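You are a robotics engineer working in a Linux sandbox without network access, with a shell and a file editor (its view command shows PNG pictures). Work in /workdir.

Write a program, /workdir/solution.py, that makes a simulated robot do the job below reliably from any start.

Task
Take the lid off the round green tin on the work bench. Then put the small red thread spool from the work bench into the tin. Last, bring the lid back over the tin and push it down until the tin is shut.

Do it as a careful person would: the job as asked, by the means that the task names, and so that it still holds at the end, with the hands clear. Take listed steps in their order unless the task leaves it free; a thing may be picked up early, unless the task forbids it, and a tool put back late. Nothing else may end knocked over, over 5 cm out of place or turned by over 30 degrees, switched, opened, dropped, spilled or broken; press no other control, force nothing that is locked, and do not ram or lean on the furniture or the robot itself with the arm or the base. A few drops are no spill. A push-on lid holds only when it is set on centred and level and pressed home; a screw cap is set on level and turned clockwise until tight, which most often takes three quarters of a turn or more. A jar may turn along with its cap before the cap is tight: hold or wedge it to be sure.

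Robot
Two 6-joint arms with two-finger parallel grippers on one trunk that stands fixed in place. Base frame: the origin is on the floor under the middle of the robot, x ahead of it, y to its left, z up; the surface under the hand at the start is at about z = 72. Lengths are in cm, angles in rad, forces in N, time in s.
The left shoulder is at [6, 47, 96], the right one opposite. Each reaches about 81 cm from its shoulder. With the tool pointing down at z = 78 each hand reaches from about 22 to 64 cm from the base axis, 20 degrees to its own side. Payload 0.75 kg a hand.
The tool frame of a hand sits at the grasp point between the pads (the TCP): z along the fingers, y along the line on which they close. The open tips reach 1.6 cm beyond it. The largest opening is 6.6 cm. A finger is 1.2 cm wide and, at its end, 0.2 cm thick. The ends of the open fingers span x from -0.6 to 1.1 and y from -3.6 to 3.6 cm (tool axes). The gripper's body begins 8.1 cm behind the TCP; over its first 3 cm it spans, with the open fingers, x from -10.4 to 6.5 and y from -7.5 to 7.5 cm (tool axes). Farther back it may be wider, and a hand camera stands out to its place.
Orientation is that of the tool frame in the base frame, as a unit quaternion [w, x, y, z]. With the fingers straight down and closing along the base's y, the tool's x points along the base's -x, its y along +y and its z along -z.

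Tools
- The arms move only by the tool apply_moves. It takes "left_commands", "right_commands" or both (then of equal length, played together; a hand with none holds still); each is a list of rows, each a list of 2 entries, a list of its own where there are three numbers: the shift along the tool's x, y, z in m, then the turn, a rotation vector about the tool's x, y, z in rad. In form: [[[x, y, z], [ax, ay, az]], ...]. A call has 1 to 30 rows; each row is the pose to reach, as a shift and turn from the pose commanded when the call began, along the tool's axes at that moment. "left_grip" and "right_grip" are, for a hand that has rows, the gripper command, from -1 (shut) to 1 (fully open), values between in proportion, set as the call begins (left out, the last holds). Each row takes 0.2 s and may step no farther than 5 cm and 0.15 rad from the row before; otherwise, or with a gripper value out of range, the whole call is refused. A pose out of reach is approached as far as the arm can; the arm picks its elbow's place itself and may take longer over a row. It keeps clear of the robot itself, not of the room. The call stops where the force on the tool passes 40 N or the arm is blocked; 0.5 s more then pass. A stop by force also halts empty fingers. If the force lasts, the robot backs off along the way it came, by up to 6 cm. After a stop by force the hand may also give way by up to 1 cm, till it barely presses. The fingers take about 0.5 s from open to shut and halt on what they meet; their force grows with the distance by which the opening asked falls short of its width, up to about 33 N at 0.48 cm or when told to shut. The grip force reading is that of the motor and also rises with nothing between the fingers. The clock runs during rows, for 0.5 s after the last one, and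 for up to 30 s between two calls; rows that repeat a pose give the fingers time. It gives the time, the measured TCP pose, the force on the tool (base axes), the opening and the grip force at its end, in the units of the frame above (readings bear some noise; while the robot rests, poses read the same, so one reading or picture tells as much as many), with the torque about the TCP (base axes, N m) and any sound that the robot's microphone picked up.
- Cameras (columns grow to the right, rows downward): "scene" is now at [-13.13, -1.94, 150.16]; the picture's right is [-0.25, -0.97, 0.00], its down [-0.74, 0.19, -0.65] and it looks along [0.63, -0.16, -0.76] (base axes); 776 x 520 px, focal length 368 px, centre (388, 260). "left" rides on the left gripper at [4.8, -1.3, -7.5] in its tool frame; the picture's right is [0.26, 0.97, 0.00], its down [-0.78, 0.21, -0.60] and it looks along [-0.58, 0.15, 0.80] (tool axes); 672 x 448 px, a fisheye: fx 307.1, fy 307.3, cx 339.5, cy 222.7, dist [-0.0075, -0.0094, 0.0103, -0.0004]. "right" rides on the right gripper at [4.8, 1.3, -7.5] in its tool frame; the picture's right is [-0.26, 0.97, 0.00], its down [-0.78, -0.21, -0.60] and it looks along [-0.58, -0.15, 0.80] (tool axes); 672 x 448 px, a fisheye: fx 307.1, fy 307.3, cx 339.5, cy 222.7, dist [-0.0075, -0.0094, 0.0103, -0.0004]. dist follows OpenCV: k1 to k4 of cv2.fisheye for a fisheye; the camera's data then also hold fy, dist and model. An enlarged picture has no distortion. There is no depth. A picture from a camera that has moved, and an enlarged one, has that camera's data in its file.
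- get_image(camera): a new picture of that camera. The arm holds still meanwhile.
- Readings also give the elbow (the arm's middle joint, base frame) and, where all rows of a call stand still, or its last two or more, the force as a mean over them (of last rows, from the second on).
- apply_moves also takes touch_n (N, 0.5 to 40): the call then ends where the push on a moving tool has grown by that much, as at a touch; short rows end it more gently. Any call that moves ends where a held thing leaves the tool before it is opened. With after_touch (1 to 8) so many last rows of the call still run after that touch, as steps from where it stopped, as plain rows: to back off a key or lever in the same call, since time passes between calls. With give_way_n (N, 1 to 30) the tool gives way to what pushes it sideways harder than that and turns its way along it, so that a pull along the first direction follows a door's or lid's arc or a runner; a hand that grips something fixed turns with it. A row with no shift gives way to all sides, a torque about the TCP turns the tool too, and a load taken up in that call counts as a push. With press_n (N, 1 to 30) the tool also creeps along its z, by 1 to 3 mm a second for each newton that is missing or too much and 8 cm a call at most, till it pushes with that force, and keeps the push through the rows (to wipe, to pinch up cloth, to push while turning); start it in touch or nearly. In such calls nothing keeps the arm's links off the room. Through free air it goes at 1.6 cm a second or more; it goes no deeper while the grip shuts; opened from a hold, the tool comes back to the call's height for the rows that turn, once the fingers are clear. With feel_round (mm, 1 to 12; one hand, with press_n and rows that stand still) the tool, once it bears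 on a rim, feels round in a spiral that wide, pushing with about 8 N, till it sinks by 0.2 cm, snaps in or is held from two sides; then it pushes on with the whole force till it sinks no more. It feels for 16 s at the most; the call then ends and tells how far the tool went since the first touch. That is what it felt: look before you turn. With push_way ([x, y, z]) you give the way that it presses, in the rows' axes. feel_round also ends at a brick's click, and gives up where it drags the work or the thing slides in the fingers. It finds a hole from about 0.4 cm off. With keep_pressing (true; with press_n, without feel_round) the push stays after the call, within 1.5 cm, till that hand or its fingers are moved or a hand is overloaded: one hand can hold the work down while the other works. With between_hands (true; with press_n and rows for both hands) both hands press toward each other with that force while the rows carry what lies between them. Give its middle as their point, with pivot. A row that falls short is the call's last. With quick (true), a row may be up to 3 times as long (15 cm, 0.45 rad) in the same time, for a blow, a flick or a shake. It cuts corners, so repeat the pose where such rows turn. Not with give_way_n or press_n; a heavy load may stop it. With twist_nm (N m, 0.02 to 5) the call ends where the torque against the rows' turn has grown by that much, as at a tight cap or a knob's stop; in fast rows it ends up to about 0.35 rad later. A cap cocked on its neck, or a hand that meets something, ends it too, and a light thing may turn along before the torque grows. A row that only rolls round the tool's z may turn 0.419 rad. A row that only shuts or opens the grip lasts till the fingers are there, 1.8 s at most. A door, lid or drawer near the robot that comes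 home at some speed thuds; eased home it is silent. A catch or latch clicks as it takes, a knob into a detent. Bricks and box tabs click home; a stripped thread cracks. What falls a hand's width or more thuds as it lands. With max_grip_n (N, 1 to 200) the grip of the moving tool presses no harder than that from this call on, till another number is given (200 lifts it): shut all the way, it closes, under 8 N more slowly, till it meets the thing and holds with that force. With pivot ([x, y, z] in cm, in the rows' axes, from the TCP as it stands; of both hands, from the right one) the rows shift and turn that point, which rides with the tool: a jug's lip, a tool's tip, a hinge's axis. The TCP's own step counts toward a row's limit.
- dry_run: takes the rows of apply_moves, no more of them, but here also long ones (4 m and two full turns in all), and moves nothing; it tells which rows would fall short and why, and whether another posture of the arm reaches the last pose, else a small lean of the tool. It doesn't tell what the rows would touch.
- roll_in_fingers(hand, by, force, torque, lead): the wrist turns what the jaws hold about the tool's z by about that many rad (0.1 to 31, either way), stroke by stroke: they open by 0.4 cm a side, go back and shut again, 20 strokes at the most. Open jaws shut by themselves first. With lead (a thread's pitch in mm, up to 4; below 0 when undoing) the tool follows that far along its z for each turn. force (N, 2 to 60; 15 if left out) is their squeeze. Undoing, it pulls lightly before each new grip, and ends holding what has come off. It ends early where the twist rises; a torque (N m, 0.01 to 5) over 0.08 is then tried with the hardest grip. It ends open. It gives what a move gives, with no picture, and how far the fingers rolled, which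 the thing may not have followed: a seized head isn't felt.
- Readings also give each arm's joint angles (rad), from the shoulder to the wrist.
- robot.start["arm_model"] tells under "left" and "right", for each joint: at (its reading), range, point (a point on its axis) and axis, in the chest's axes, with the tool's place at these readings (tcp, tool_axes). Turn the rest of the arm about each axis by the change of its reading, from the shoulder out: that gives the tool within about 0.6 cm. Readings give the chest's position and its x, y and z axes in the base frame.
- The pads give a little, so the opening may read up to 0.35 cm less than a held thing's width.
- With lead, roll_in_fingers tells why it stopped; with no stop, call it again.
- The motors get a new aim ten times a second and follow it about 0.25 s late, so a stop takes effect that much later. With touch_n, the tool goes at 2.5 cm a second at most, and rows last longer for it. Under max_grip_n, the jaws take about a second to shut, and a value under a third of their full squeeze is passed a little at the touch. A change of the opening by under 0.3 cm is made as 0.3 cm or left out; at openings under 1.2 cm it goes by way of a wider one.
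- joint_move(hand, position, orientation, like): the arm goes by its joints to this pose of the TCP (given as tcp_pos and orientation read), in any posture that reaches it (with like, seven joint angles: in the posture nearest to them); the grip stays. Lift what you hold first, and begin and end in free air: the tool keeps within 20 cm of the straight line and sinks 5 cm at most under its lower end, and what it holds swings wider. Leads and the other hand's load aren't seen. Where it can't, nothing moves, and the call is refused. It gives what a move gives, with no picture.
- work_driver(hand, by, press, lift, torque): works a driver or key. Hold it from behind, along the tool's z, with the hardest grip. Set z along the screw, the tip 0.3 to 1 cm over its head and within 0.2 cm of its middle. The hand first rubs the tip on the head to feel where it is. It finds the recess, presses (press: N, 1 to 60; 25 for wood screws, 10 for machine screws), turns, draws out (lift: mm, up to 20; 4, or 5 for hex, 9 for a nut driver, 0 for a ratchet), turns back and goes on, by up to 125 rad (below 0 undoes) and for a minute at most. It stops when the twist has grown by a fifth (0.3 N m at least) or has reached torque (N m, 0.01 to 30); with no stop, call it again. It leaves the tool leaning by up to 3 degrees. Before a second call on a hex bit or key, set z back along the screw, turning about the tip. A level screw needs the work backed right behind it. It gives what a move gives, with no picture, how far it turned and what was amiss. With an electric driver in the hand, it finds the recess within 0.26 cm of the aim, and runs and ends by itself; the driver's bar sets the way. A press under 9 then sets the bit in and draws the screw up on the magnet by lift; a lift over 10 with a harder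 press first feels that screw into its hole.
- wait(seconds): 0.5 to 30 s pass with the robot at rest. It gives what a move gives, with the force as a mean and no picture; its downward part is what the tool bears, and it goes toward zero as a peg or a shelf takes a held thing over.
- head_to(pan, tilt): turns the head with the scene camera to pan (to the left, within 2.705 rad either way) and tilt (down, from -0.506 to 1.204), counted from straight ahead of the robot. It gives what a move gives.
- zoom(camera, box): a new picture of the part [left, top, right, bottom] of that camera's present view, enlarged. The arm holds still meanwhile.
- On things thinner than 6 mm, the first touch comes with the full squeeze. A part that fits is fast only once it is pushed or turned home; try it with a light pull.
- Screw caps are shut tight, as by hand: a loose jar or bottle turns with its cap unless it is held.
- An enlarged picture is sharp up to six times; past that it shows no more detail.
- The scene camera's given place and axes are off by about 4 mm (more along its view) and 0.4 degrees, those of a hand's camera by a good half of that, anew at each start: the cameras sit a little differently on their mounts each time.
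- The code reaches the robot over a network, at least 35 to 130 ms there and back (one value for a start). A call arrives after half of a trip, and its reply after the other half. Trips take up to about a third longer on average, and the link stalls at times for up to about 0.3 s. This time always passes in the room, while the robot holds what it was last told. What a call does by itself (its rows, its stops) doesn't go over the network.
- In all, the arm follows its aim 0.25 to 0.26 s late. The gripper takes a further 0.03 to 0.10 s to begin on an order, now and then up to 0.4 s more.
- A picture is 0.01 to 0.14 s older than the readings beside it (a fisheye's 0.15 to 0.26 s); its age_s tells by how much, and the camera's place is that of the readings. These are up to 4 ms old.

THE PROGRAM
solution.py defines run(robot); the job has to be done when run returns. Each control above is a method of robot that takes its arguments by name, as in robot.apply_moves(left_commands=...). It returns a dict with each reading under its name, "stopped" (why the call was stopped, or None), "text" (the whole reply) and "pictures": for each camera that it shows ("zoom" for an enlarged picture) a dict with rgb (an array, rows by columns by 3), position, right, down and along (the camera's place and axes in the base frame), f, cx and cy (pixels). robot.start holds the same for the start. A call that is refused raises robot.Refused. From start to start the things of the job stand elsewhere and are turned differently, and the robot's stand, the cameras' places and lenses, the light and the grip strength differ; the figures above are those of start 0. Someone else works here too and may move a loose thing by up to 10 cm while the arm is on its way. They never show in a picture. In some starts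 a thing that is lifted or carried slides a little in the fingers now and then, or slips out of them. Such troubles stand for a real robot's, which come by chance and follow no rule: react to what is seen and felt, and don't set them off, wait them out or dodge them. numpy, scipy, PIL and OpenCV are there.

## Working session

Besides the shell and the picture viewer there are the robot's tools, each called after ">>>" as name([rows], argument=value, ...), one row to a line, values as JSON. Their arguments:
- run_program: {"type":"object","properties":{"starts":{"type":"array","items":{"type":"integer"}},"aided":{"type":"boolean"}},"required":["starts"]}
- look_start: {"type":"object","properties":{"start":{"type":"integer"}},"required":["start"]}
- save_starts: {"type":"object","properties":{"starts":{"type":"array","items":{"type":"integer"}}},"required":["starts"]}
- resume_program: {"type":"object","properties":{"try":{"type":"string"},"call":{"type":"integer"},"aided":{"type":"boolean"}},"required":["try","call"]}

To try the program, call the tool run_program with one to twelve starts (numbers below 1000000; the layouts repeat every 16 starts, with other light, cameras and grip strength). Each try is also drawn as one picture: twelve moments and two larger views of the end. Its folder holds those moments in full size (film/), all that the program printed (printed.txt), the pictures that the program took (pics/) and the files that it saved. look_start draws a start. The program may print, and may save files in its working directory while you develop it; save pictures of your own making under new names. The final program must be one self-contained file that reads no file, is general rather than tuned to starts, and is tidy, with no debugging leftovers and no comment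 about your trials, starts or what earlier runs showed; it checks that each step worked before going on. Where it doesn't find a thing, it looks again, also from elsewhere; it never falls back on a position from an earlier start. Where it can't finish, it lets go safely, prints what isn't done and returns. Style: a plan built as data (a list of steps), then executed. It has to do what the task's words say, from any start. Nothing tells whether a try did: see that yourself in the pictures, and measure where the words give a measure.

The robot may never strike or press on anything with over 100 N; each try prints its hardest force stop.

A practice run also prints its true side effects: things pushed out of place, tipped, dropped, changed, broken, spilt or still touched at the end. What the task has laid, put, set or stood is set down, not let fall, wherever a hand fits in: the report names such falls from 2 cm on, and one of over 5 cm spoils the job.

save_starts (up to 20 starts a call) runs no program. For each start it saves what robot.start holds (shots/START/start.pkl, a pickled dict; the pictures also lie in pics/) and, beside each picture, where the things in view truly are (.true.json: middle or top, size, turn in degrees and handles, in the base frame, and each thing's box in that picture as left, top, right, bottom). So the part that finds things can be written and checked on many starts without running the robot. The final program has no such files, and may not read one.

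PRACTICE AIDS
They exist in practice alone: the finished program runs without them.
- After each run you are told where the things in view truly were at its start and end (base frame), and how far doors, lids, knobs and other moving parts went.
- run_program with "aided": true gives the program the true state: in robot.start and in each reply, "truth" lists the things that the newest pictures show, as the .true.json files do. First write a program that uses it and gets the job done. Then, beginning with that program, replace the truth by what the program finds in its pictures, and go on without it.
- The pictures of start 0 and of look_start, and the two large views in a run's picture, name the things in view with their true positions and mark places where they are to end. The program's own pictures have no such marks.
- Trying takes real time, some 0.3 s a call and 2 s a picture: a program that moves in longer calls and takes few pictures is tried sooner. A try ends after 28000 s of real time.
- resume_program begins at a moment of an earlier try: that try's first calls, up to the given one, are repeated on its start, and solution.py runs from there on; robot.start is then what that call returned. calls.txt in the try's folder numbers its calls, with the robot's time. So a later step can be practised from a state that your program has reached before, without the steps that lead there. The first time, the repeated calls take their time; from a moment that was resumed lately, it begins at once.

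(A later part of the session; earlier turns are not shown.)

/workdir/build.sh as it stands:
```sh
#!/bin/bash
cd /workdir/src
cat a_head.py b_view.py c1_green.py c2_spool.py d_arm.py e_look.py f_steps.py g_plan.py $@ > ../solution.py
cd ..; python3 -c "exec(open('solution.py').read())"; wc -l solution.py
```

```bash
cd /workdir && cat src/e_look.py src/f_steps.py
```

```text
# ---------------------------------------------------------------- looking for things

BENCH_MIDDLE = np.array([42.0, 0.0, BENCH_Z])
SAFE_Z = 90.0
SPOOL_MATCH = 0.48


class Job:
    """What is known so far: the poses of the things as the head sees them, and where the lid sat on the tin."""

    def __init__(self, robot):
        self.rig = Rig(robot)
        self.lid = self.tin = self.spool = None
        self.lid_hand = self.spool_hand = self.way = None
        self.seat = Pose(LID_SEAT * UP, UP)
        self.pressed = False


def park(arm):
    """Draw a hand up and back to its own side, out of the head's view of the bench."""
    place = arm.chain.shoulder + [24.0, -9.0 * np.sign(arm.chain.shoulder[1]), 9.0]
    for _ in range(3):
        if arm.pos[2] < SAFE_Z - 2.5:
            rise = at_height(arm.pos, SAFE_Z - 1)
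            while arm.stretch(rise, arm.rot) > 59.0:
                rise = rise + 0.5 * unit(at_height(place - rise, 0.0))
            arm.move(rise, speed=8.0)
    if norm(arm.pos - place) > 4.0:
        arm.move(place, tool_axes(arm.bearing(place)))


def views_of_bench(rig):
    """Ever more views of the bench: from the head, with the head turned, and from the free hands."""
    yield rig.enlarged(BENCH_MIDDLE, 105.0)
    for pan in (0.5, -0.5):
        rig.turn_head(pan)
        view = rig.enlarged(BENCH_MIDDLE + [0.0, 70.0 * pan, 0.0], 80.0)
        rig.turn_head(0.0)
        yield view
    for arm in rig.arms:
        side = np.sign(arm.chain.shoulder[1])
        for place in ([36.0, 6.0 * side, 101.0], [47.0, 16.0 * side, 101.0], [36.0, 34.0 * side, 101.0]):
            if arm.load is None:
                arm.move(np.array(place), tool_axes(arm.bearing(place), 0.15))
                view = rig.picture(arm.side)
                park(arm)
                yield view


def search(rig, name, find, good):
    for view in views_of_bench(rig):
        fit = find(view)
        if fit.score > good:
            return fit.pose
    raise Setback(f"the {name} is nowhere to be seen")


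def lid_anywhere(view):
    """The lid on the tin or flat on the bench, or else in any way that it may have fallen."""
    levels = BENCH_Z + KNOB_HEIGHT + np.array([0.0, LID_SEAT])
    fit = find_lid(view, at_height(BENCH_MIDDLE, levels.mean()), levels, [UP], 2)
    if fit.score < 0.4:
        fit = find_lid(view, at_height(BENCH_MIDDLE, levels.mean()), np.arange(levels[0], levels[1] + 3, 1.2),
                       tilted_axes(UP, 0.6, 0.1))
    return fit


def locate_lid(job):
    job.lid = search(job.rig, "lid", lid_anywhere, 0.3)


def locate_tin(job):
    """Measure the tin's place in an enlarged picture of its foot, after a search if it is not where it was."""
    for _ in range(3):
        if job.tin is not None:
            fit = fit_tin(job.rig.enlarged(along(job.tin, 3.0), 42.0), job.tin, 2, False, 1.5)
            if fit.score > 0.55:
                job.tin = fit.pose
                return
        job.tin = search(job.rig, "tin", lambda view: find_tin(view, BENCH_MIDDLE, 45.0, job.lid), 0.45)
    raise Setback("the tin does not show clearly")


def locate_spool(job):
    def find(view):
        if view.dist is None:
            return find_spool(view, BENCH_MIDDLE, 55.0, 0.02, 0.01)
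        return find_spool(view, BENCH_MIDDLE, 55.0, 1.0, 0.05)
    job.spool = search(job.rig, "spool", find, SPOOL_MATCH)


def see_lid(arm, guess, rise=1.5, tip=0.15):
    """The lid in the hand's own picture, and so in terms of that arm's readings."""
    view, knob = arm.rig.picture(arm.side), along(guess, KNOB_HEIGHT)
    for rise, tip in ((rise, tip), (7.5, 0.6)):
        heights = knob[2] + np.linspace(-rise, rise, 2 * int(np.ceil(rise / 0.95)) + 1)
        heights = heights[(heights > BENCH_Z + 1.0) & (heights < view.eye[2] - 5.0)]
        fit = find_lid(view, knob, heights, tilted_axes(guess.axis, tip, 0.07))
        if fit.score > 0.42:
            return fit.pose
    raise Setback("the hand's camera does not show the lid")


def see_spool(arm, guess):
    view = arm.rig.picture(arm.side)
    fit = fit_spool(view, [guess], 1.0, 0.08)
    if fit.score < 0.45:
        fit = max(fit, find_spool(view, guess.origin, 14.0, 1.0, 0.08), key=lambda fit: fit.score)
    if fit.score < 0.3:
        raise Setback("the hand's camera does not show the spool")
    return fit.pose


def see_tin(job, arm):
    """The open tin in terms of an arm's readings, going by its rim; the head tells where to look for it."""
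    locate_tin(job)
    view, best = arm.rig.picture(arm.side), Fit(None, 0.0)
    for shift in ([0, 0, 0], [1.5, 0, 0], [-1.5, 0, 0], [0, 1.5, 0], [0, -1.5, 0]):
        fit = fit_tin(view, Pose(job.tin.origin + shift, UP), 3, True, 2.0)
        fit = fit_tin(view, fit.pose, 5, True)
        if fit.score > best.score and norm(fit.pose.origin - job.tin.origin) < 3.5:
            best = fit
    return Pose(along(best.pose, TIN_HEIGHT) - TIN_HEIGHT * UP, UP) if best.score > 0.4 else job.tin


def beyond_front_edge(grid, shade, wood, tin):
    """The part of a map that lies beyond the bench's front edge, a straight line at which the wood gets darker."""
    both = np.roll(wood, 2, 1) & np.roll(wood, -2, 1)
    step = both * np.clip(np.roll(shade, -2, 1) - np.roll(shade, 2, 1), -0.1, 0.4)
    ahead, aside = np.moveaxis(grid - tin.origin, -1, 0)[:2]
    best, beyond = 6.0, np.ones_like(wood)
    for slant in np.arange(-0.35, 0.36, 0.01):
        depth = ahead - slant * aside
        sums, lines = np.histogram(depth, np.arange(-30.0, -9.0, 0.5), weights=step)
        if sums.max() > best:
            best, beyond = sums.max(), depth > lines[sums.argmax()] + 0.5
    return beyond


def bare_spots(job):
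    """Points on the bench, and how far each is from anything that is not its bare top."""
    view = job.rig.enlarged(BENCH_MIDDLE, 135.0)
    grid = np.stack(np.meshgrid(np.arange(10.0, 75.0, 0.5), np.arange(-60.0, 60.0, 0.5), [BENCH_Z]), -1)[:, :, 0]
    pixels = view.project(grid)
    rgb = view.sample(blur(view.rgb, 1.0), pixels) + 1
    tint, shade = np.log(rgb[..., ::2] / rgb[..., 1:2]), np.log(rgb[..., 1])
    around = np.abs(distances(grid, job.tin.origin) - 16.0) < 4.0
    wood = np.linalg.norm(tint - np.median(tint[around], 0), axis=-1) < 0.2
    wood &= (shade > np.median(shade[around]) - 0.9) & view.shows(pixels)
    bare = cv2.medianBlur((wood & beyond_front_edge(grid, shade, wood, job.tin)).astype(np.uint8), 3)
    room = 0.5 * cv2.distanceTransform(np.pad(bare, 1), cv2.DIST_L2, 5)[1:-1, 1:-1]
    return grid[::2, ::2].reshape(-1, 3), room[::2, ::2].ravel()


def distances(points, point):
    return np.linalg.norm((points - point)[..., :2], axis=-1)


# ---------------------------------------------------------------- handling things

Load = namedtuple("Load", "name pose origin")  # its pose in the hand, and the hand's pose when it was taken

EASY_STRETCH, FULL_STRETCH = 54.0, 57.3
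KNOB_IN_HAND = np.array([0.45, 0.0, 0.7])
KNOB_OPENING, SPOOL_OPENING = 4.6, 5.2
KNOB_GRIP, SPOOL_GRIP, FIRM_PUSH, HARDEST_PUSH = 200, 15, 16, 30


def close_in(arm, pose, see, hand_pose, stages):
    """Go to hand_pose(pose) by way of offsets in the tool's axes, looking again at each; gives the pose last seen."""
    stage = 0
    for _ in range(len(stages) + 6):
        goal, rot = hand_pose(pose)
        arm.move(goal + rot @ stages[stage], rot, 6.0 if stage else 11.0)
        pose = see(arm, pose)
        if norm(hand_pose(pose)[0] - goal) > (1.3 if stage else 2.5):
            if stage:
                arm.move(goal + rot @ stages[0], rot, 6.0)
            stage = 0
        elif stage + 1 < len(stages):
            stage += 1
        else:
            return pose
    raise Setback("the hand does not get into place")


def settle(arm, target, within, carried=np.zeros(3)):
    """Bring a point, given in the tool's axes, to a target by small corrections; its height matters less."""
    for _ in range(4):
        point = arm.point(carried)
        if abs(point[2] - target[2]) > 0.3:
            arm.nudge(point, target)
        elif distances(point, target) > within:
            arm.nudge(point, at_height(target, point[2]))


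def take(arm, name, pose, widths, force):
    arm.grip(0.0, force)
    if not widths[0] < arm.read("opening") < widths[1]:
        raise Setback(f"the fingers missed the {name}")
    arm.load = Load(name, arm.in_hand(pose), (arm.pos, arm.rot))


def lower(arm, target, carried=np.zeros(3), depth=3.5):
    """Sink over a target until the hand or its load bears on something; tells whether it does.

    A short step may also fail because a joint sticks, so it takes a longer one to be sure.
    """
    step, bottom = 0.013 * arm.distance(target), arm.point(carried)[2] - depth
    while arm.point(carried)[2] > bottom:
        point = arm.point(carried)
        arm.nudge(point, at_height(target, point[2] - step), pressing=True)
        before, point = point, arm.point(carried)
        if before[2] - point[2] < 0.4 * step:
            arm.nudge(point, at_height(target, point[2]), pressing=True, sink=2.0 * step)
            if point[2] - arm.point(carried)[2] < 0.7 * step:
                return True
    return False


def let_go(arm, opening):
    arm.load = None
    arm.grip(opening)


def set_down(arm, goal, rot, opening):
    arm.move(goal + 1.2 * UP, rot, 6.0)
    if not lower(arm, goal):
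        raise Setback(f"the {arm.load.name} found nothing to rest on")
    arm.relax()
    let_go(arm, opening)


# ---------------------------------------------------------------- the lid

def on_tin(lid, tin):
    """Whether the lid lies on the tin as a shut one does."""
    return norm(lid.origin - along(tin, LID_SEAT)) < 2.5 and angle_between(lid.axis, UP) < 0.15


def lid_lean(job, arm):
    """As much lean as keeps the elbow well bent at the tin and at the lid."""
    excess = max(arm.distance(job.tin.origin), arm.distance(job.lid.origin)) - (EASY_STRETCH - 0.5)
    return float(np.arcsin(np.clip(excess / WRIST_LENGTH, 0.0, 0.48)))


def find_lid_and_tin(job):
    locate_lid(job)
    locate_tin(job)


def grip_lid(job):
    """Take the lid by its knob. If it sits on the tin, note how both stand: it has to go back just so."""
    untouched = last_sound(job) != "pop" and on_tin(job.lid, job.tin)
    if untouched or job.lid_hand is None:
        job.lid_hand = min(job.rig.arms, key=lambda arm: arm.distance(job.lid.origin) + 5.0 * (arm.side == "left"))
    arm = job.lid_hand
    lean = lid_lean(job, arm)

    def hand_pose(lid):
        rot = swing(UP, lid.axis) @ tool_axes(arm.bearing(lid.origin), lean)
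        return along(lid, KNOB_HEIGHT) - rot @ KNOB_IN_HAND, rot

    arm.grip(KNOB_OPENING)
    lid = close_in(arm, job.lid, see_lid, hand_pose, [[1.5, 0.0, -8.0], [0.0, 0.0, -2.8], [0.0, 0.0, -0.3]])
    settle(arm, along(lid, KNOB_HEIGHT), 0.2, KNOB_IN_HAND)
    job.pressed = False
    take(arm, "lid", lid, (1.5, 2.4), KNOB_GRIP)
    job.lid = see_held_lid(arm)
    if untouched:
        locate_tin(job)
        job.seat = Pose(job.lid.origin - job.tin.origin, job.lid.axis)


def see_held_lid(arm):
    lid = see_lid(arm, arm.in_room(arm.load.pose), 0.9)
    if norm(along(arm.in_hand(lid), KNOB_HEIGHT) - KNOB_IN_HAND) > 1.8:
        raise Setback("the knob is not between the fingers")
    arm.load = arm.load._replace(pose=arm.in_hand(lid))
    return lid


def carry_lid(arm, target, speed=10.0):
    """Move the held lid to a pose, with the hand facing it from the shoulder."""
    lid = arm.in_room(arm.load.pose)
    rot = swing(UP, target.axis) @ turn(UP * (arm.bearing(target.origin) - arm.bearing(lid.origin))) \
        @ swing(lid.axis, UP) @ arm.rot
    arm.move(target.origin - rot @ arm.load.pose.origin, rot, speed)


def lift_lid(job):
    """Lift the lid straight up until it is well above the rim."""
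    arm = job.lid_hand
    lid = arm.in_room(arm.load.pose)
    way = lid.axis if angle_between(lid.axis, UP) < 0.1 else UP
    arm.move(arm.pos + 2.5 * way, None, 2.5)
    lowest = rings(arm.in_room(arm.load.pose), LID_SHAPE[:1], 24)[0, :, 2].min()
    arm.move(arm.pos + max(BENCH_Z + TIN_HEIGHT + 2.5 - lowest, 1.0) * way, None, 6.0)
    job.lid = see_held_lid(arm)


def lay_lid_aside(job):
    arm = job.lid_hand
    spots, room = bare_spots(job)
    apart, reach = distances(spots, job.tin.origin), distances(spots, arm.chain.shoulder)
    cost = 10.0 * np.maximum(LID_RADIUS + 2.5 - room, 0.0) + 0.2 * apart + 2.0 * np.maximum(np.abs(reach - 42.0) - 9.0, 0.0)
    cost[apart < TIN_RADIUS + LID_RADIUS + 3.5] = np.inf
    spot = spots[cost.argmin()]
    if room[cost.argmin()] < LID_RADIUS - 1.5:
        raise Setback("there is no room for the lid on the bench")
    level = job.seat.axis
    carry_lid(arm, Pose(at_height(spot, job.lid.origin[2]), level))
    lid = see_held_lid(arm)
    set_down(arm, arm.pos + spot - lid.origin, swing(lid.axis, level) @ arm.rot, KNOB_OPENING)
    park(arm)


def tin_is_open(job):
    find_lid_and_tin(job)
    return job.lid.origin[2] < BENCH_Z + 2.0 and distances(job.lid.origin, job.tin.origin) > TIN_RADIUS + LID_RADIUS - 1


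def last_sound(job):
    """What the lid was last heard to do: it comes off with a pop and goes home with a snap."""
    return next((word for word in reversed(job.rig.sounds) if word in ("pop", "snap")), None)


def seat_of_lid(job):
    """Where the lid has to go, in terms of the readings of the arm that holds it."""
    return Pose(job.tin.origin + job.seat.origin, job.seat.axis)


def hang_lid_over_tin(job):
    arm = job.lid_hand
    for turn_count in range(8):
        seat = seat_of_lid(job)
        carry_lid(arm, Pose(along(seat, 3.6), seat.axis))
        job.lid = see_held_lid(arm)
        locate_tin(job)
        seat = seat_of_lid(job)
        if distances(job.lid.origin, seat.origin) < 0.7 and angle_between(job.lid.axis, seat.axis) < 0.03 + 0.004 * turn_count:
            return
    raise Setback("the lid does not come to hang level over the tin")


def ease_lid_on(job):
    """Lower the lid; where its skirt rides on the rim, ease it toward its high side. Tells whether it went on."""
    arm, seat = job.lid_hand, seat_of_lid(job)
    aim = along(seat, 2.5)
    arm.nudge(job.lid.origin, aim)
    for _ in range(4):
        settle(arm, at_height(aim, arm.point(arm.load.pose.origin)[2]), 0.13, arm.load.pose.origin)
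        if not lower(arm, aim, arm.load.pose.origin, 4.5):
            break
        if last_sound(job) == "snap":
            return True
        job.lid = see_held_lid(arm)
        if job.lid.origin[2] - seat.origin[2] < 0.45 and angle_between(job.lid.axis, seat.axis) < 0.04:
            return True
        aim = job.lid.origin + 0.45 * unit(at_height(seat.axis - job.lid.axis, 0.0))
        if distances(aim, seat.origin) > 1.5:
            break
        arm.nudge(job.lid.origin, job.lid.origin + 0.25 * UP)
    return False


def set_lid_on_tin(job):
    for _ in range(3):
        lift_lid(job)
        hang_lid_over_tin(job)
        if ease_lid_on(job):
            return
    raise Setback("the lid keeps riding on the rim")


def push_lid_home(job):
    """Press on the lid with the open fingertips: the least rise of a hand on the knob would pull it off again."""
    arm = job.lid_hand
    let_go(arm, KNOB_OPENING)
    for _ in range(12):
        force = arm.press(0.6)
        job.pressed |= force > FIRM_PUSH
        if force > HARDEST_PUSH or job.pressed and last_sound(job) == "snap":
            break
    park(arm)


def tin_is_shut(job):
    find_lid_and_tin(job)
    return job.pressed and last_sound(job) == "snap" and on_tin(job.lid, job.tin)


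# ---------------------------------------------------------------- the spool

WayIn = namedtuple("WayIn", "lean height short")  # the TCP's height over the floor, and how far short of the middle


def hand_outline():
    """Points on the opened fingers, the camera and the underside of the gripper's body, in the tool's axes."""
    z = np.arange(1.6, -8.1, -0.8)
    stations = [-6.0, -4.0, 0.0, 1.6]
    edges = np.interp(z, stations, [-1.4, -1.2, -0.3, 0.0]), np.interp(z, stations, [3.5, 2.7, 1.4, 1.0])
    y = SPOOL_OPENING / 2 + np.interp(z, stations, [2.0, 1.5, 0.6, 0.3])
    fingers = [np.column_stack([x, side * y, z]) for x in edges for side in (-1, 1)]
    camera = np.mgrid[3.8:5.9, -2.5:2.6, -6.5:-6.0].reshape(3, -1).T
    body = np.mgrid[-10.5:6.6, -7.5:7.6, -8.1:-8.0].reshape(3, -1).T
    return np.vstack([*fingers, camera, body])


def clearance(pos, rot, tin):
    """How near the hand in this pose comes to the tin's wall."""
    points = pos + hand_outline() @ rot.T
    above = np.maximum(points[:, 2] - tin.origin[2] - TIN_HEIGHT, 0.0)
    return float(np.hypot(distances(points, tin.origin) - TIN_RADIUS, above).min())


def upright(spool):
    return abs(spool.axis[2]) > 0.7


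def pose_in_tin(arm, tin, way):
    heading = arm.bearing(tin.origin)
    back = -np.array([np.cos(heading), np.sin(heading), 0.0])
    return along(tin, TIN_FLOOR + way.height) + way.short * back, tool_axes(heading, way.lean)


def foot_of(spool):
    return spool.origin - (SPOOL_HEIGHT / 2 if upright(spool) else SPOOL_RADIUS) * UP


def behind_tin(arm, tin, spool):
    """Whether the tin stands so close in front of the spool that it hides it from this hand's camera."""
    front = spool.origin + np.outer([3.0, 6.0], unit(at_height(arm.chain.shoulder - spool.origin, 0.0)))
    return distances(front, tin.origin).min() < TIN_RADIUS


def way_into_tin(arm, tin, spool):
    """The best way for this hand to take the spool and set it on the tin's floor, and the room that this leaves."""
    def merit(way):
        pos, rot = pose_in_tin(arm, tin, way)
        taking = arm.stretch(foot_of(spool) + way.height * UP, tool_axes(arm.bearing(spool.origin), way.lean))
        reach, room = FULL_STRETCH - max(arm.stretch(pos, rot), taking), clearance(pos, rot, tin) - 1.1
        return min(reach, room, 0.0), 0.3 * min(reach, 3.0) + min(room, 1.0) - 0.6 * way.height - way.lean

    heights = (3.1, 3.7, 4.3) if upright(spool) else (2.2, 2.6, 3.0)
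    best = max((WayIn(lean, height, short) for lean in np.arange(0.1, 0.41, 0.05) for height in heights
                for short in np.arange(0.0, 4.6, 0.75)), key=merit)
    slack, ease = merit(best)
    return (slack - 2.0 * behind_tin(arm, tin, spool), ease), best


def grasp_of_spool(arm, spool, tin, way):
    """The hand's pose on the spool: as near to facing it from the shoulder as its lie and the tin allow."""
    bearing = arm.bearing(spool.origin)
    rolls = np.radians(np.arange(-90, 91, 15))
    if not upright(spool):
        rolls = (np.arctan2(spool.axis[1], spool.axis[0]) - bearing + np.pi / 2) % np.pi - np.pi / 2 + np.pi * np.arange(-1, 2)
        rolls = rolls[np.abs(rolls) < 2.0]
    best = None
    for roll in rolls:
        rot = tool_axes(bearing + roll, way.lean)
        pos = foot_of(spool) + way.height * UP - at_height(rot @ KNOB_IN_HAND, 0.0)
        merit = min(clearance(pos, rot, tin), 1.8) + min(FULL_STRETCH + 1 - arm.stretch(pos, rot), 0.0) - 0.5 * abs(roll)
        if best is None or merit > best[0]:
            best = merit, pos, rot
    return best[1:]


def grip_spool(job, arm, way):
    arm.grip(SPOOL_OPENING)

    def hand_pose(spool):
        return grasp_of_spool(arm, spool, job.tin, way)

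    spool = close_in(arm, job.spool, see_spool, hand_pose, [[4.0, 0.0, -11.0], [0.5, 0.0, -4.8], [0.0, 0.0, -0.3]])
    settle(arm, hand_pose(spool)[0], 0.2)
    take(arm, "spool", spool, (1.15, 3.2), SPOOL_GRIP)


def choose_spool_hand(job):
    """Look afresh and choose the hand for the spool; tells by how much even that hand lacks reach or room."""
    locate_tin(job)
    locate_spool(job)
    (slack, _), job.way, job.spool_hand = max(((*way_into_tin(arm, job.tin, job.spool), arm) for arm in job.rig.arms),
                                              key=lambda choice: choice[0])
    return -slack


def pick_up_spool(job):
    """Take the spool with a hand that also reaches into the tin; if none does, the other brings it nearer first."""
    arms = job.rig.arms
    if choose_spool_hand(job) > 0.0:
        giver, taker = (min(arms, key=lambda arm: arm.distance(thing.origin)) for thing in (job.spool, job.tin))
        if giver is not taker:
            pass_spool_on(job, giver, taker)
        if choose_spool_hand(job) > 1.1:
            raise Setback("neither hand reaches both the spool and the tin's floor")
    grip_spool(job, job.spool_hand, job.way)


def pass_spool_on(job, arm, other):
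    """Set the spool down on bare wood where both hands reach it."""
    spots, room = bare_spots(job)
    reach = np.maximum(distances(spots, arm.chain.shoulder), distances(spots, other.chain.shoulder))
    apart = distances(spots, job.tin.origin) - TIN_RADIUS
    spot = spots[np.argmin(np.maximum(reach, EASY_STRETCH) + 2.0 * np.maximum(6.5 - room, 0.0)
                           + np.maximum(7.0 - apart, 0.0) + 0.05 * distances(spots, job.spool.origin))]
    excess = max(arm.distance(spot), arm.distance(job.spool.origin)) - EASY_STRETCH
    way = WayIn(float(np.arcsin(np.clip(excess / WRIST_LENGTH, 0.1, 0.4))), 3.1 if upright(job.spool) else 2.2, 0.0)
    grip_spool(job, arm, way)
    goal, rot = at_height(spot, arm.pos[2]), tool_axes(arm.bearing(spot), way.lean)
    rise = (BENCH_Z + TIN_HEIGHT + 2.0 + way.height - arm.pos[2]) * UP
    arm.move(arm.pos + rise, None, 7.0)
    arm.move(goal + rise, rot, 9.0)
    set_down(arm, goal, rot, SPOOL_OPENING)
    park(arm)


def set_spool_in_tin(job):
    arm, way = job.spool_hand, job.way
    over = (TIN_HEIGHT + 2.0) * UP

    def hand_pose(tin):
        pos, rot = pose_in_tin(arm, tin, way)
        return pos + over, rot

    arm.move(arm.pos + over, None, 7.0)
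    tin = close_in(arm, job.tin, lambda arm, _: see_tin(job, arm), hand_pose, [[8.0, 0.0, -2.0], [0.0, 0.0, 0.0]])
    goal, rot = pose_in_tin(arm, tin, way)
    set_down(arm, goal, rot, SPOOL_OPENING - 0.8)
    park(arm)


def spool_is_in_tin(job):
    locate_tin(job)
    locate_spool(job)
    return distances(job.spool.origin, job.tin.origin) < TIN_RADIUS - 1.0


def spool_is_not_outside(job):
    """With the tin shut, make sure that nobody has meanwhile put the spool back on the bench."""
    return find_spool(job.rig.enlarged(job.tin.origin, 70.0), job.tin.origin, 25.0, 0.02, 0.01).score < SPOOL_MATCH + 0.05
```

```bash
cd /workdir && cat src/g_plan.py src/x_dbg.py src/y_drop.py
```

```text
# ---------------------------------------------------------------- the plan

Step = namedtuple("Step", "aim moves check tries back", defaults=[0])  # back: how many steps a failure undoes


def look_round(job):
    for arm in job.rig.arms:
        park(arm)
    job.rig.turn_head(0.0)
    find_lid_and_tin(job)


def things_are_found(job):
    return job.lid is not None and job.tin is not None


PLAN = [
    Step("find the tin and its lid", [look_round], things_are_found, tries=2),
    Step("take the lid off the tin", [locate_lid, grip_lid, lift_lid, lay_lid_aside], tin_is_open, tries=8),
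    Step("put the spool into the tin", [pick_up_spool, set_spool_in_tin], spool_is_in_tin, tries=8),
    Step("shut the tin", [locate_lid, grip_lid, set_lid_on_tin, push_lid_home], tin_is_shut, tries=8),
    Step("see that the spool has stayed inside", [], spool_is_not_outside, tries=2, back=3),
]


def clear_hands(job):
    """Put back what a hand still holds, open it and draw it away."""
    for arm in job.rig.arms:
        try:
            if arm.load is not None:
                pos, rot = arm.load.origin
                height = max(arm.pos[2], pos[2] + 3.0, SAFE_Z - 4.0)
                arm.move(at_height(arm.pos, height), None, 5.0)
                arm.move(at_height(pos, height), rot)
                arm.move(pos + 1.2 * UP, rot, 6.0)
                lower(arm, pos)
                arm.relax()
        except Setback as setback:
            print(f"While putting it back: {setback}.")
        try:
            if arm.read("opening") < KNOB_OPENING - 0.5:
                let_go(arm, KNOB_OPENING)
            park(arm)
        except Setback as setback:
            print(f"While drawing back: {setback}.")


def attempt(job, step):
    """Make the moves of a step, clear the hands if one fails, and tell whether its aim is reached."""
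    try:
        for move in step.moves:
            move(job)
    except Setback as setback:
        print(f"Trying to {step.aim}: {setback}.")
        clear_hands(job)
    try:
        return step.check(job)
    except Setback as setback:
        print(f"Checking on the step to {step.aim}: {setback}.")
        return False


def run(robot):
    job, failures, index = Job(robot), [0] * len(PLAN), 0
    while index < len(PLAN):
        step = PLAN[index]
        if attempt(job, step):
            index += 1
            continue
        failures[index] += 1
        if failures[index] == step.tries:
            clear_hands(job)
            print("Not done: " + "; ".join(later.aim for later in PLAN[index:]) + ".")
            return
        index -= step.back
    print("Done: the spool is in the tin and the tin is shut.")


import time as _time
np.set_printoptions(precision=2,suppress=True,linewidth=250)
_TR={}
_print=print
def _log(*a):
    with open('dbg.txt','a') as f: _print(*a,file=f)
def print(*a):
    _print(*a); _log('!!',*a)
def _tr():
    o=[]
    for n,k,dz in (('lid','L',1.68),('biscuit tin','T',4.2),('thread spool','S',0)):
        if n in _TR: o.append(f"{k}{np.array(_TR[n]['centre'])-[0,0,dz]}/{_TR[n].get('tilt')}")
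    return ' '.join(o)
_call=Rig.call
def call(self,name,**a):
    r=_call(self,name,**a)
    if 'truth' in r:
        for t in r['truth']: _TR[t['name']]=t
    self.n=getattr(self,'n',0)+1
    if name=='apply_moves':
        import json
        with open('calls.jsonl','a') as f: _print(json.dumps(dict(n=self.n,a=a,r={k:v for k,v in r.items() if k.startswith(('left','right','stopped'))}),default=lambda x:np.asarray(x).tolist()),file=f)
    self.extra=[l for l in r['text'].split('\n') if not l.startswith(('t:','left_','right_','chest','head p','right joints','left joints','taken'))] if name=='apply_moves' else []
    return r
Rig.call=call
def _show(arm,tag,*x):
    L=arm.rig.state
    _log('   ',arm.rig.n,tag,arm.side[0],'t',L['t'],'p',arm.pos,*x,'F',arm.read('contact_force').round().astype(int),'ld',(arm.lead*1000).round().astype(int),'o',arm.read('opening'),*[e.replace('the commanded pose is now the measured one','') for e in arm.rig.extra],_tr())
def _wrapm(name):
    f=getattr(Arm,name)
    def g(self,*a,**k):
        if name=='nudge': c=self.rot.T@(a[0]-self.pos)
        try: return f(self,*a,**k)
        finally:
            x=['e',self.pos-a[0]] if name=='move' else ['e',self.pos+self.rot@c-a[1]] if name=='nudge' else []
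            _show(self,name,*x)
    setattr(Arm,name,g)
for _n in ('move','nudge','relax','grip','press'): _wrapm(_n)
def _ps(p): return 'None' if p is None else f"{p.origin} tilt {np.degrees(p.axis[:2])}"
def _wrapf(name):
    f=globals()[name]
    def g(*a,**k):
        g.depth[0]+=1; t0=_time.time()
        try: r=f(*a,**k)
        finally: g.depth[0]-=1
        if g.depth[0]==0: _log('  *',name,'hand' if a[0].dist is not None else 'scene',round(r.score,2),_ps(r.pose),'%.1fs'%(_time.time()-t0))
        return r
    g.depth=_D
    globals()[name]=g
_D=[0]
for _n in ('find_lid','find_tin','fit_tin','find_spool','fit_spool'): _wrapf(_n)
def _wraps(f):
    def g(job):
        _log('==',f.__name__); r=f(job)
        if r is not None: _log('== ->',r)
        return r
    return g
PLAN=[s._replace(moves=[_wraps(m) for m in s.moves],check=_wraps(s.check)) for s in PLAN]
_w=way_into_tin
def way_into_tin(*a):
    r=_w(*a); _log('  way',a[0].side,r); return r
import json as _json
_play=Arm.play
def play(self,start,path,pressing):
    lead0=self.lead.copy(); import inspect; who=[f.function for f in inspect.stack(0)[1:5]]
    try: return _play(self,start,path,pressing)
    finally:
        with open('joints.txt','a') as f: _print(_json.dumps(dict(n=self.rig.n,side=self.side,who=who,pressing=pressing,q0=start.tolist(),goal=path[-1].tolist(),q1=self.joints.tolist(),lead0=lead0.tolist(),lead1=self.lead.tolist())),file=f)
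Arm.play=play
for _n in ('hang_lid_over_tin','ease_lid_on','pass_spool_on'): globals()[_n]=(lambda f:(lambda *a:(_log('--',f.__name__),f(*a))[1]))(globals()[_n])

_play2=Arm.play
_cnt={'n':0,'done':False}
def play2(self,start,path,pressing):
    if self.load is not None and self.load.name=='spool' and not _cnt['done']:
        _cnt['n']+=1
        when=2+int(abs(self.chain.tcp0[0])*100)%3
        if _cnt['n']==when:
            _cnt['done']=True; _log('FORCED DROP',when)
            self.grip(4.0); self.grip(0.0)
    return _play2(self,start,path,pressing)
Arm.play=play2
```

```bash
cd /workdir && ./build.sh && cat src/c1_green.py src/c2_spool.py && ls runs | tail -5
```

```text
1284 solution.py

# ---------------------------------------------------------------- finding the lid and the tin

def outward(pixels, inside):
    """Unit normals of a closed curve, pointing away from a pixel within it."""
    tangent = unit(np.roll(pixels, -1, 0) - np.roll(pixels, 1, 0))
    normals = np.column_stack([tangent[:, 1], -tangent[:, 0]])
    return normals * np.sign(((pixels - inside) * normals).sum(1, keepdims=True))


def find_edges(view, pixels, normals, steel, reach):
    """Where the green (or the steel) ends along each normal, whether that is in open view, and whether it is clear."""
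    step, gap = 0.5, 7
    offsets = np.arange(-reach - gap * step, reach + gap * step + 0.01, step)
    tangents = normals[:, ::-1] * [1, -1]
    lines = pixels[:, None] + offsets[None, :, None] * normals[:, None]
    colours = np.mean([view.sample(view.rgb, lines + k * tangents[:, None]) for k in (-1.5, -0.5, 0.5, 1.5)], 0)
    colours = cv2.GaussianBlur(colours, (9, 1), 1.5)
    change = np.linalg.norm(colours[:, gap + 1:1 - gap] - colours[:, gap - 1:-1 - gap], axis=-1)
    tint = np.where(steel[:, None], greyness(colours), greenness(colours))
    inner, outer = tint[:, :-2 * gap], tint[:, 2 * gap:]
    drop = ramp(inner - outer, 0.04, 0.2) * ramp(inner, -0.02, 0.06) * (1 - 0.8 * ramp(outer, 0.1, 0.25))
    merit = change * drop * np.exp(-0.5 * (offsets[gap:-gap] / reach) ** 2)
    rows, best = np.arange(len(pixels)), np.clip(merit.argmax(1), 1, change.shape[1] - 2)
    before, peak, after = (change[rows, best + k] for k in (-1, 0, 1))
    fine = np.clip(0.5 * (before - after) / np.minimum(before - 2 * peak + after, -1e-3), -1, 1)
    edges = pixels + (offsets[gap + best] + step * fine)[:, None] * normals
    in_view = (darkness(colours[rows, best + 2 * gap]) < 0.5) & view.shows(edges, 5)
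    return edges, in_view, in_view & (merit[rows, best] > 3)


def fit_edges(view, pose, edges_of, free, reach, knob=None):
    """Draw a pose onto the edges in a picture. The score is the share of edge points in view that agree.

    edges_of(pose) gives points in space, their normals in the picture and which of them lie on steel.
    Of x, y, z and two tilts the first `free` are fitted; knob is the pixel at which the lid's knob is seen.
    """
    scale, start = view.scale(pose.origin), pose

    def moved(x):
        x = np.r_[x, np.zeros(6 - free)]
        return pose.origin + x[:3], turn(x[3:] / 10)

    for share in (1.0, 0.6, 0.3, 0.15, 0.0):
        span = max(share * reach * scale, 2.5)
        points, normals, steel = edges_of(pose)
        edges, in_view, clear = find_edges(view, view.project(points), normals, steel, span)
        if clear.sum() < 15:
            return Fit(start, 0.0)
        arms, normals, edges = points[clear] - pose.origin, normals[clear], edges[clear]

        def misses(x):
            origin, spin = moved(x)
            miss = ((view.project(origin + arms @ spin.T) - edges) * normals).sum(1)
            if knob is not None:
                miss = np.r_[miss, np.tile(0.3 * (view.project(origin + KNOB_HEIGHT * spin @ pose.axis) - knob), 12)]
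            return np.r_[miss, 0.5 * x]

        x = least_squares(misses, np.zeros(free), loss="cauchy", f_scale=max(0.2 * span, 0.6), max_nfev=15).x
        agree = np.abs(misses(x)[:len(arms)]) < 1.0
        origin, spin = moved(x)
        pose = Pose(origin, spin @ pose.axis)
    return Fit(pose, float(agree.sum() / max(in_view.sum(), 0.35 * len(points))))


def fit_lid(view, pose, free):
    def edges_of(pose):
        points = view.outline(pose, LID_SHAPE, 240)
        return points, outward(view.project(points), view.project(along(pose, 0.7))), np.zeros(len(points), bool)
    return fit_edges(view, pose, edges_of, free, 1.0, knob_middle(view, pose))


def fit_tin(view, pose, free, rim, reach=1.0):
    """Fit the foot of the tin, which a lid never hides, or else all of it with its open rim."""
    def edges_of(pose):
        body, mouth = view.outline(pose, TIN_SHAPE, 240), rings(pose, TIN_SHAPE[-1:], 200)[0]
        points = np.vstack([body, mouth])
        normals = np.vstack([outward(view.project(body), view.project(along(pose, TIN_HEIGHT / 2))),
                             outward(view.project(mouth), view.project(along(pose, TIN_HEIGHT)))])
        steel = np.arange(len(points)) >= len(body)
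        used = np.where(steel, rim, (points - pose.origin) @ pose.axis < (LID_SEAT if rim else 2.0))
        used |= used.sum() < 30
        return points[used], normals[used], steel[used]
    return fit_edges(view, pose, edges_of, free, reach)


def knob_pixels(view, scale):
    """Pixels in spots of a knob's size that green surrounds at least in part, the clearest first."""
    shrink = min(1.0, 8.0 / scale)
    green = ramp(greenness(blur(view.rgb, 0.8)), 0.08, 0.22).astype(np.float32)
    small = cv2.resize(green, None, fx=shrink, fy=shrink, interpolation=cv2.INTER_AREA)
    distance = np.hypot(*np.mgrid[-13:14, -13:14]) / (scale * shrink)
    ring, core = (distance > 1.0) & (distance < 1.5), distance < 0.8
    merit = cv2.filter2D(small, -1, (ring / ring.sum() - 1.5 * core / core.sum()).astype(np.float32))
    peaks = np.argwhere((merit > 0.22) & (merit == cv2.dilate(merit, np.ones((9, 9)))))
    return [(peak[::-1] + 0.5) / shrink - 0.5 for peak in sorted(peaks, key=lambda peak: -merit[tuple(peak)])[:6]]


def knob_middle(view, lid):
    """The pixel of the knob's middle, going mainly by its near edge: fingers and glare often hide the rest."""
    knob = along(lid, KNOB_HEIGHT)
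    sight = unit(view.eye - knob)
    near = unit(sight * (sight @ lid.axis) - lid.axis + 1e-3 * view.axes[1])
    angles = np.linspace(0, 2 * np.pi, 48, endpoint=False)
    spokes = np.outer(np.cos(angles), near) + np.outer(np.sin(angles), np.cross(sight, near))
    radii = np.arange(0.4, 1.6, 0.02)
    plain = greenness(view.sample(blur(view.rgb, 0.8), view.project(knob + spokes[:, None] * radii[:, None]))) < 0.15
    ends = plain.any(1) & ~plain[:, -1]
    if ends.sum() < 8:
        return view.project(knob)
    edge = radii[len(radii) - 1 - plain[ends, ::-1].argmax(1), None] * np.column_stack([np.cos(angles), np.sin(angles)])[ends]
    half_axes = 0.97 * np.array([np.sqrt(0.3 + 0.7 * (sight @ lid.axis) ** 2), 1.0])
    weight = np.where(np.cos(angles[ends]) > -0.1, 1.0, 0.3)
    x = least_squares(lambda x: weight * (np.linalg.norm((edge - x) / half_axes, axis=1) - 1), np.zeros(2),
                      loss="cauchy", f_scale=0.06).x
    return view.project(knob + x[0] * near + x[1] * np.cross(sight, near))


def find_lid(view, near, heights, axes, free=5):
    """The lid whose knob is in view, tried with the knob at these heights and the lid along these axes."""
    scale = view.scale(near)
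    green = ramp(greenness(blur(view.rgb, max(0.15 * scale, 0.8))), 0.0, 0.12).astype(np.float32)
    robot = darkness(blur(view.rgb, 1.0)).astype(np.float32)
    glare = ramp(blur(view.rgb, 1.0).min(-1), 170, 210).astype(np.float32)
    probes = np.array([rings(Pose(-KNOB_HEIGHT * axis, axis), [(9.2, 1.1), (11.1, 0.6)], 40) for axis in axes])
    guesses = []
    for pixel in knob_pixels(view, scale):
        for z in heights:
            knob = view.on_level(pixel, z)
            inner, outer = np.moveaxis(view.project(knob + probes), 1, 0)
            within, beyond = view.sample(green, inner), view.sample(green, outer)
            telling = view.shows(outer) * (1 - view.sample(robot, outer)) * (1 - view.sample(glare, inner))
            merit = (telling * (within * (1 - beyond) - 2 * (1 - within))).mean(1)
            merit -= knob[2] + probes[:, 1, :, 2].min(1) < BENCH_Z - 2.0
            best = merit.argmax()
            guesses.append((merit[best], Pose(knob - KNOB_HEIGHT * axes[best], axes[best])))
    guesses.sort(key=lambda guess: -guess[0])
    fits = [fit_lid(view, pose, free) for merit, pose in guesses[:4] if merit > -0.05]
    return fit_lid(view, max(fits, key=lambda fit: fit.score).pose, free) if fits else Fit(None, 0.0)


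def find_tin(view, near, span, lid):
    """The tin that stands within span of a point, going by its green wall and leaving the lid out."""
    smooth = blur(view.rgb, 1.0)
    unknown = (darkness(smooth) > 0.5) | view.cover(lid, LID_SHAPE, 0.3)
    vote = np.where(unknown, 0, 2 * ramp(greenness(smooth), -0.02, 0.1) - 1).astype(np.float32)
    steps = np.arange(-span, span + 0.1, 0.7)
    places = at_height(near, BENCH_Z) + np.stack(np.meshgrid(steps, steps, [0.0]), -1).reshape(-1, 3)
    facing = np.arctan2(*(view.eye - places)[:, 1::-1].T)[:, None] + np.linspace(-1.15, 1.15, 15)
    spokes = np.stack([np.cos(facing), np.sin(facing), np.zeros_like(facing)], -1)
    merit = 0
    for weight, radius, height in ((1.5, TIN_RADIUS, 1.0), (1, TIN_RADIUS, 2.5), (1, TIN_RADIUS, 6.3), (-1.5, 10.6, 0)):
        pixels = view.project(places[:, None] + radius * spokes + height * UP)
        merit = merit + weight * (view.sample(vote, pixels) * view.shows(pixels)).mean(1)
    return fit_tin(view, Pose(places[merit.argmax()], UP), 2, False) if merit.max() > 2.0 else Fit(None, 0.0)


def tilted_axes(axis, most, step):
    """Directions spread over a cone round an axis."""
    grid = np.arange(-np.floor(most / step), np.floor(most / step) + 1) * step
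    return np.array([swing(UP, axis) @ turn([a, b, 0]) @ UP for a in grid for b in grid if np.hypot(a, b) <= most])


# ---------------------------------------------------------------- finding the spool

def close_up(view, point, half=4.6, scale=7.0):
    """A small undistorted view aimed at a point, with so many pixels for a centimetre there."""
    distance, size = norm(point - view.eye), int(2 * half * scale)
    right, down, ahead = view.axes @ swing(view.axes[2], unit(point - view.eye)).T
    offsets = (np.arange(size) + 0.5 - size / 2) / scale
    pixels = view.project(point + offsets[None, :, None] * right + offsets[:, None, None] * down)
    rgb = view.sample(blur(view.rgb, max(0.4 * view.scale(point) / scale, 0.3)), pixels)
    return View(dict(rgb=rgb * view.shows(pixels)[..., None], position=view.eye, right=right, down=down, along=ahead,
                     f=scale * distance, cx=size / 2, cy=size / 2), balance=False)


def draw_spool(view, pose, grid, softness):
    """How much of each pixel is thread and how much is flange, for a spool with its middle at the origin."""
    if pose.axis @ (view.eye - pose.origin) < 0:
        pose = Pose(pose.origin, -pose.axis)
    end, core = SPOOL_HEIGHT / 2, SPOOL_HEIGHT / 2 - FLANGE
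    circles = view.project(rings(pose, [(SPOOL_RADIUS, -end + 0.1), (SPOOL_RADIUS, -core), (THREAD_RADIUS, -core),
                                        (THREAD_RADIUS, core), (SPOOL_RADIUS, core), (SPOOL_RADIUS, end - 0.1)], 32))
    way = circles[-1].mean(0) - circles[0].mean(0)
    angles = np.arctan2(way[1], way[0]) + np.linspace(0, 2 * np.pi, 20, endpoint=False)
    normals = np.array([np.cos(angles), np.sin(angles)], np.float32)
    heights = normals.T @ grid
    bounds = (circles.reshape(3, -1, 2) @ normals).max(1).astype(np.float32)
    far, thread, near = (0.5 - 0.5 * np.tanh((heights - bound[:, None]).max(0) / softness) for bound in bounds)
    return thread * (1 - near), near + far * (1 - thread) * (1 - near)


def fit_spool(view, guesses, rise, tip):
    """The best fit from several poses that share a place; rise and tip say how far height and tilt may be off."""
    view = close_up(view, guesses[0].origin)
    rgb = view.rgb.reshape(-1, 3)
    grid = np.indices(view.rgb.shape[:2])[::-1].reshape(2, -1).astype(np.float32)
    red = ramp(redness(rgb), 0.1, 0.32)
    white = ramp(rgb.min(1) / (rgb.max(1) + 10), 0.55, 0.8) * ramp(rgb.max(1), 90, 140)
    seen = 1 - darkness(rgb)
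    ground = np.average(white, weights=seen + 1e-6)

    def refine(guess, softness, steps, x):
        across = unit(np.cross(guess.axis, [0.0, 0.0, 1.0] if abs(guess.axis[2]) < 0.7 else [1.0, 0.0, 0.0]))
        pivots = np.array([across, np.cross(guess.axis, across)])
        stiffness = np.array([0.05, 0.05, 1 / rise, 0.1 / tip, 0.1 / tip if abs(guess.axis[2]) > 0.7 else 0.05])

        def pose_at(x):
            return Pose(guess.origin + x[:3], turn(0.1 * x[3:] @ pivots) @ guess.axis)

        def misses(x):
            thread, flange = draw_spool(view, pose_at(x), grid, softness)
            pale = flange + ground * (1 - flange - thread)
            return np.r_[seen * (thread - red), 0.8 * seen * (pale - white), 1.5 * stiffness * x]

        for _ in range(steps):
            miss = misses(x)
            slope = np.array([(misses(x + 0.03 * way) - miss) / 0.03 for way in np.eye(5)])
            x = x - np.clip(np.linalg.solve(slope @ slope.T + 0.5 * np.eye(5), slope @ miss), -0.8, 0.8)
        return norm(misses(x)), x, pose_at(x)

    rough = [(*refine(guess, 2.5, 4, np.zeros(5)), guess) for guess in guesses]
    _, _, pose = min((refine(guess, 1.0, 6, x) for _, x, _, guess in sorted(rough, key=lambda r: r[0])[:2]),
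                     key=lambda result: result[0])
    thread, flange = draw_spool(view, pose, grid, 1.0)
    halo = sum(draw_spool(view, pose, grid, 5.0)) > 0.1
    overlap = (seen * halo * np.minimum(thread, red)).sum() / ((seen * halo * np.maximum(thread, red)).sum() + 5)
    paleness = (seen * flange * white).sum() / ((seen * flange).sum() + 5)
    return Fit(pose, float(overlap * min(1.0, paleness / 0.55)))


def resting_spools(view, pixel, floor):
    """The ways in which a spool may stand or lie on a level, its thread seen at a pixel."""
    upright = Pose(at_height(view.on_level(pixel, floor + 1.3), floor + SPOOL_HEIGHT / 2), UP)
    middle = view.on_level(pixel, floor + SPOOL_RADIUS)
    return [upright] + [Pose(middle, np.array([np.cos(a), np.sin(a), 0.0])) for a in np.arange(4) * np.pi / 4]


def find_spool(view, near, span, rise, tip):
    """The red blob within span of a point that looks most like the spool."""
    red, blobs = redness(blur(view.rgb, 0.8)), []
    for level in (0.15, 0.22, 0.3, 0.4, 0.48):
        _, _, stats, middles = cv2.connectedComponentsWithStats((red > level).astype(np.uint8))
        for (_, _, width, height, area), pixel in zip(stats[1:], middles[1:]):
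            place = view.on_level(pixel, BENCH_Z + 1.4)
            scale = view.scale(place)
            likely = 0.25 < area / scale ** 2 < 16 and max(width, height) < 6 * scale and norm((place - near)[:2]) < span
            if likely and all(norm(pixel - other) > scale for _, other in blobs):
                column, row = pixel.round().astype(int)
                around = view.rgb[max(row - int(3 * scale), 0):row + int(3 * scale) + 1,
                                  max(column - int(3 * scale), 0):column + int(3 * scale) + 1]
                pale = np.mean(around.min(-1) > 0.7 * around.max(-1) + 5)
                blobs.append((red[row, column] + min(pale, 0.1) * 3, pixel))
    best = Fit(None, 0.0)
    for _, pixel in sorted(blobs, key=lambda blob: -blob[0])[:6]:
        fit = fit_spool(view, resting_spools(view, pixel, BENCH_Z), rise, tip)
        if fit.score > best.score:
            best = fit
        if best.score > 0.7:
            break
    return best

020_start60
020_start61
021_start55
021_start58
021_start60
```

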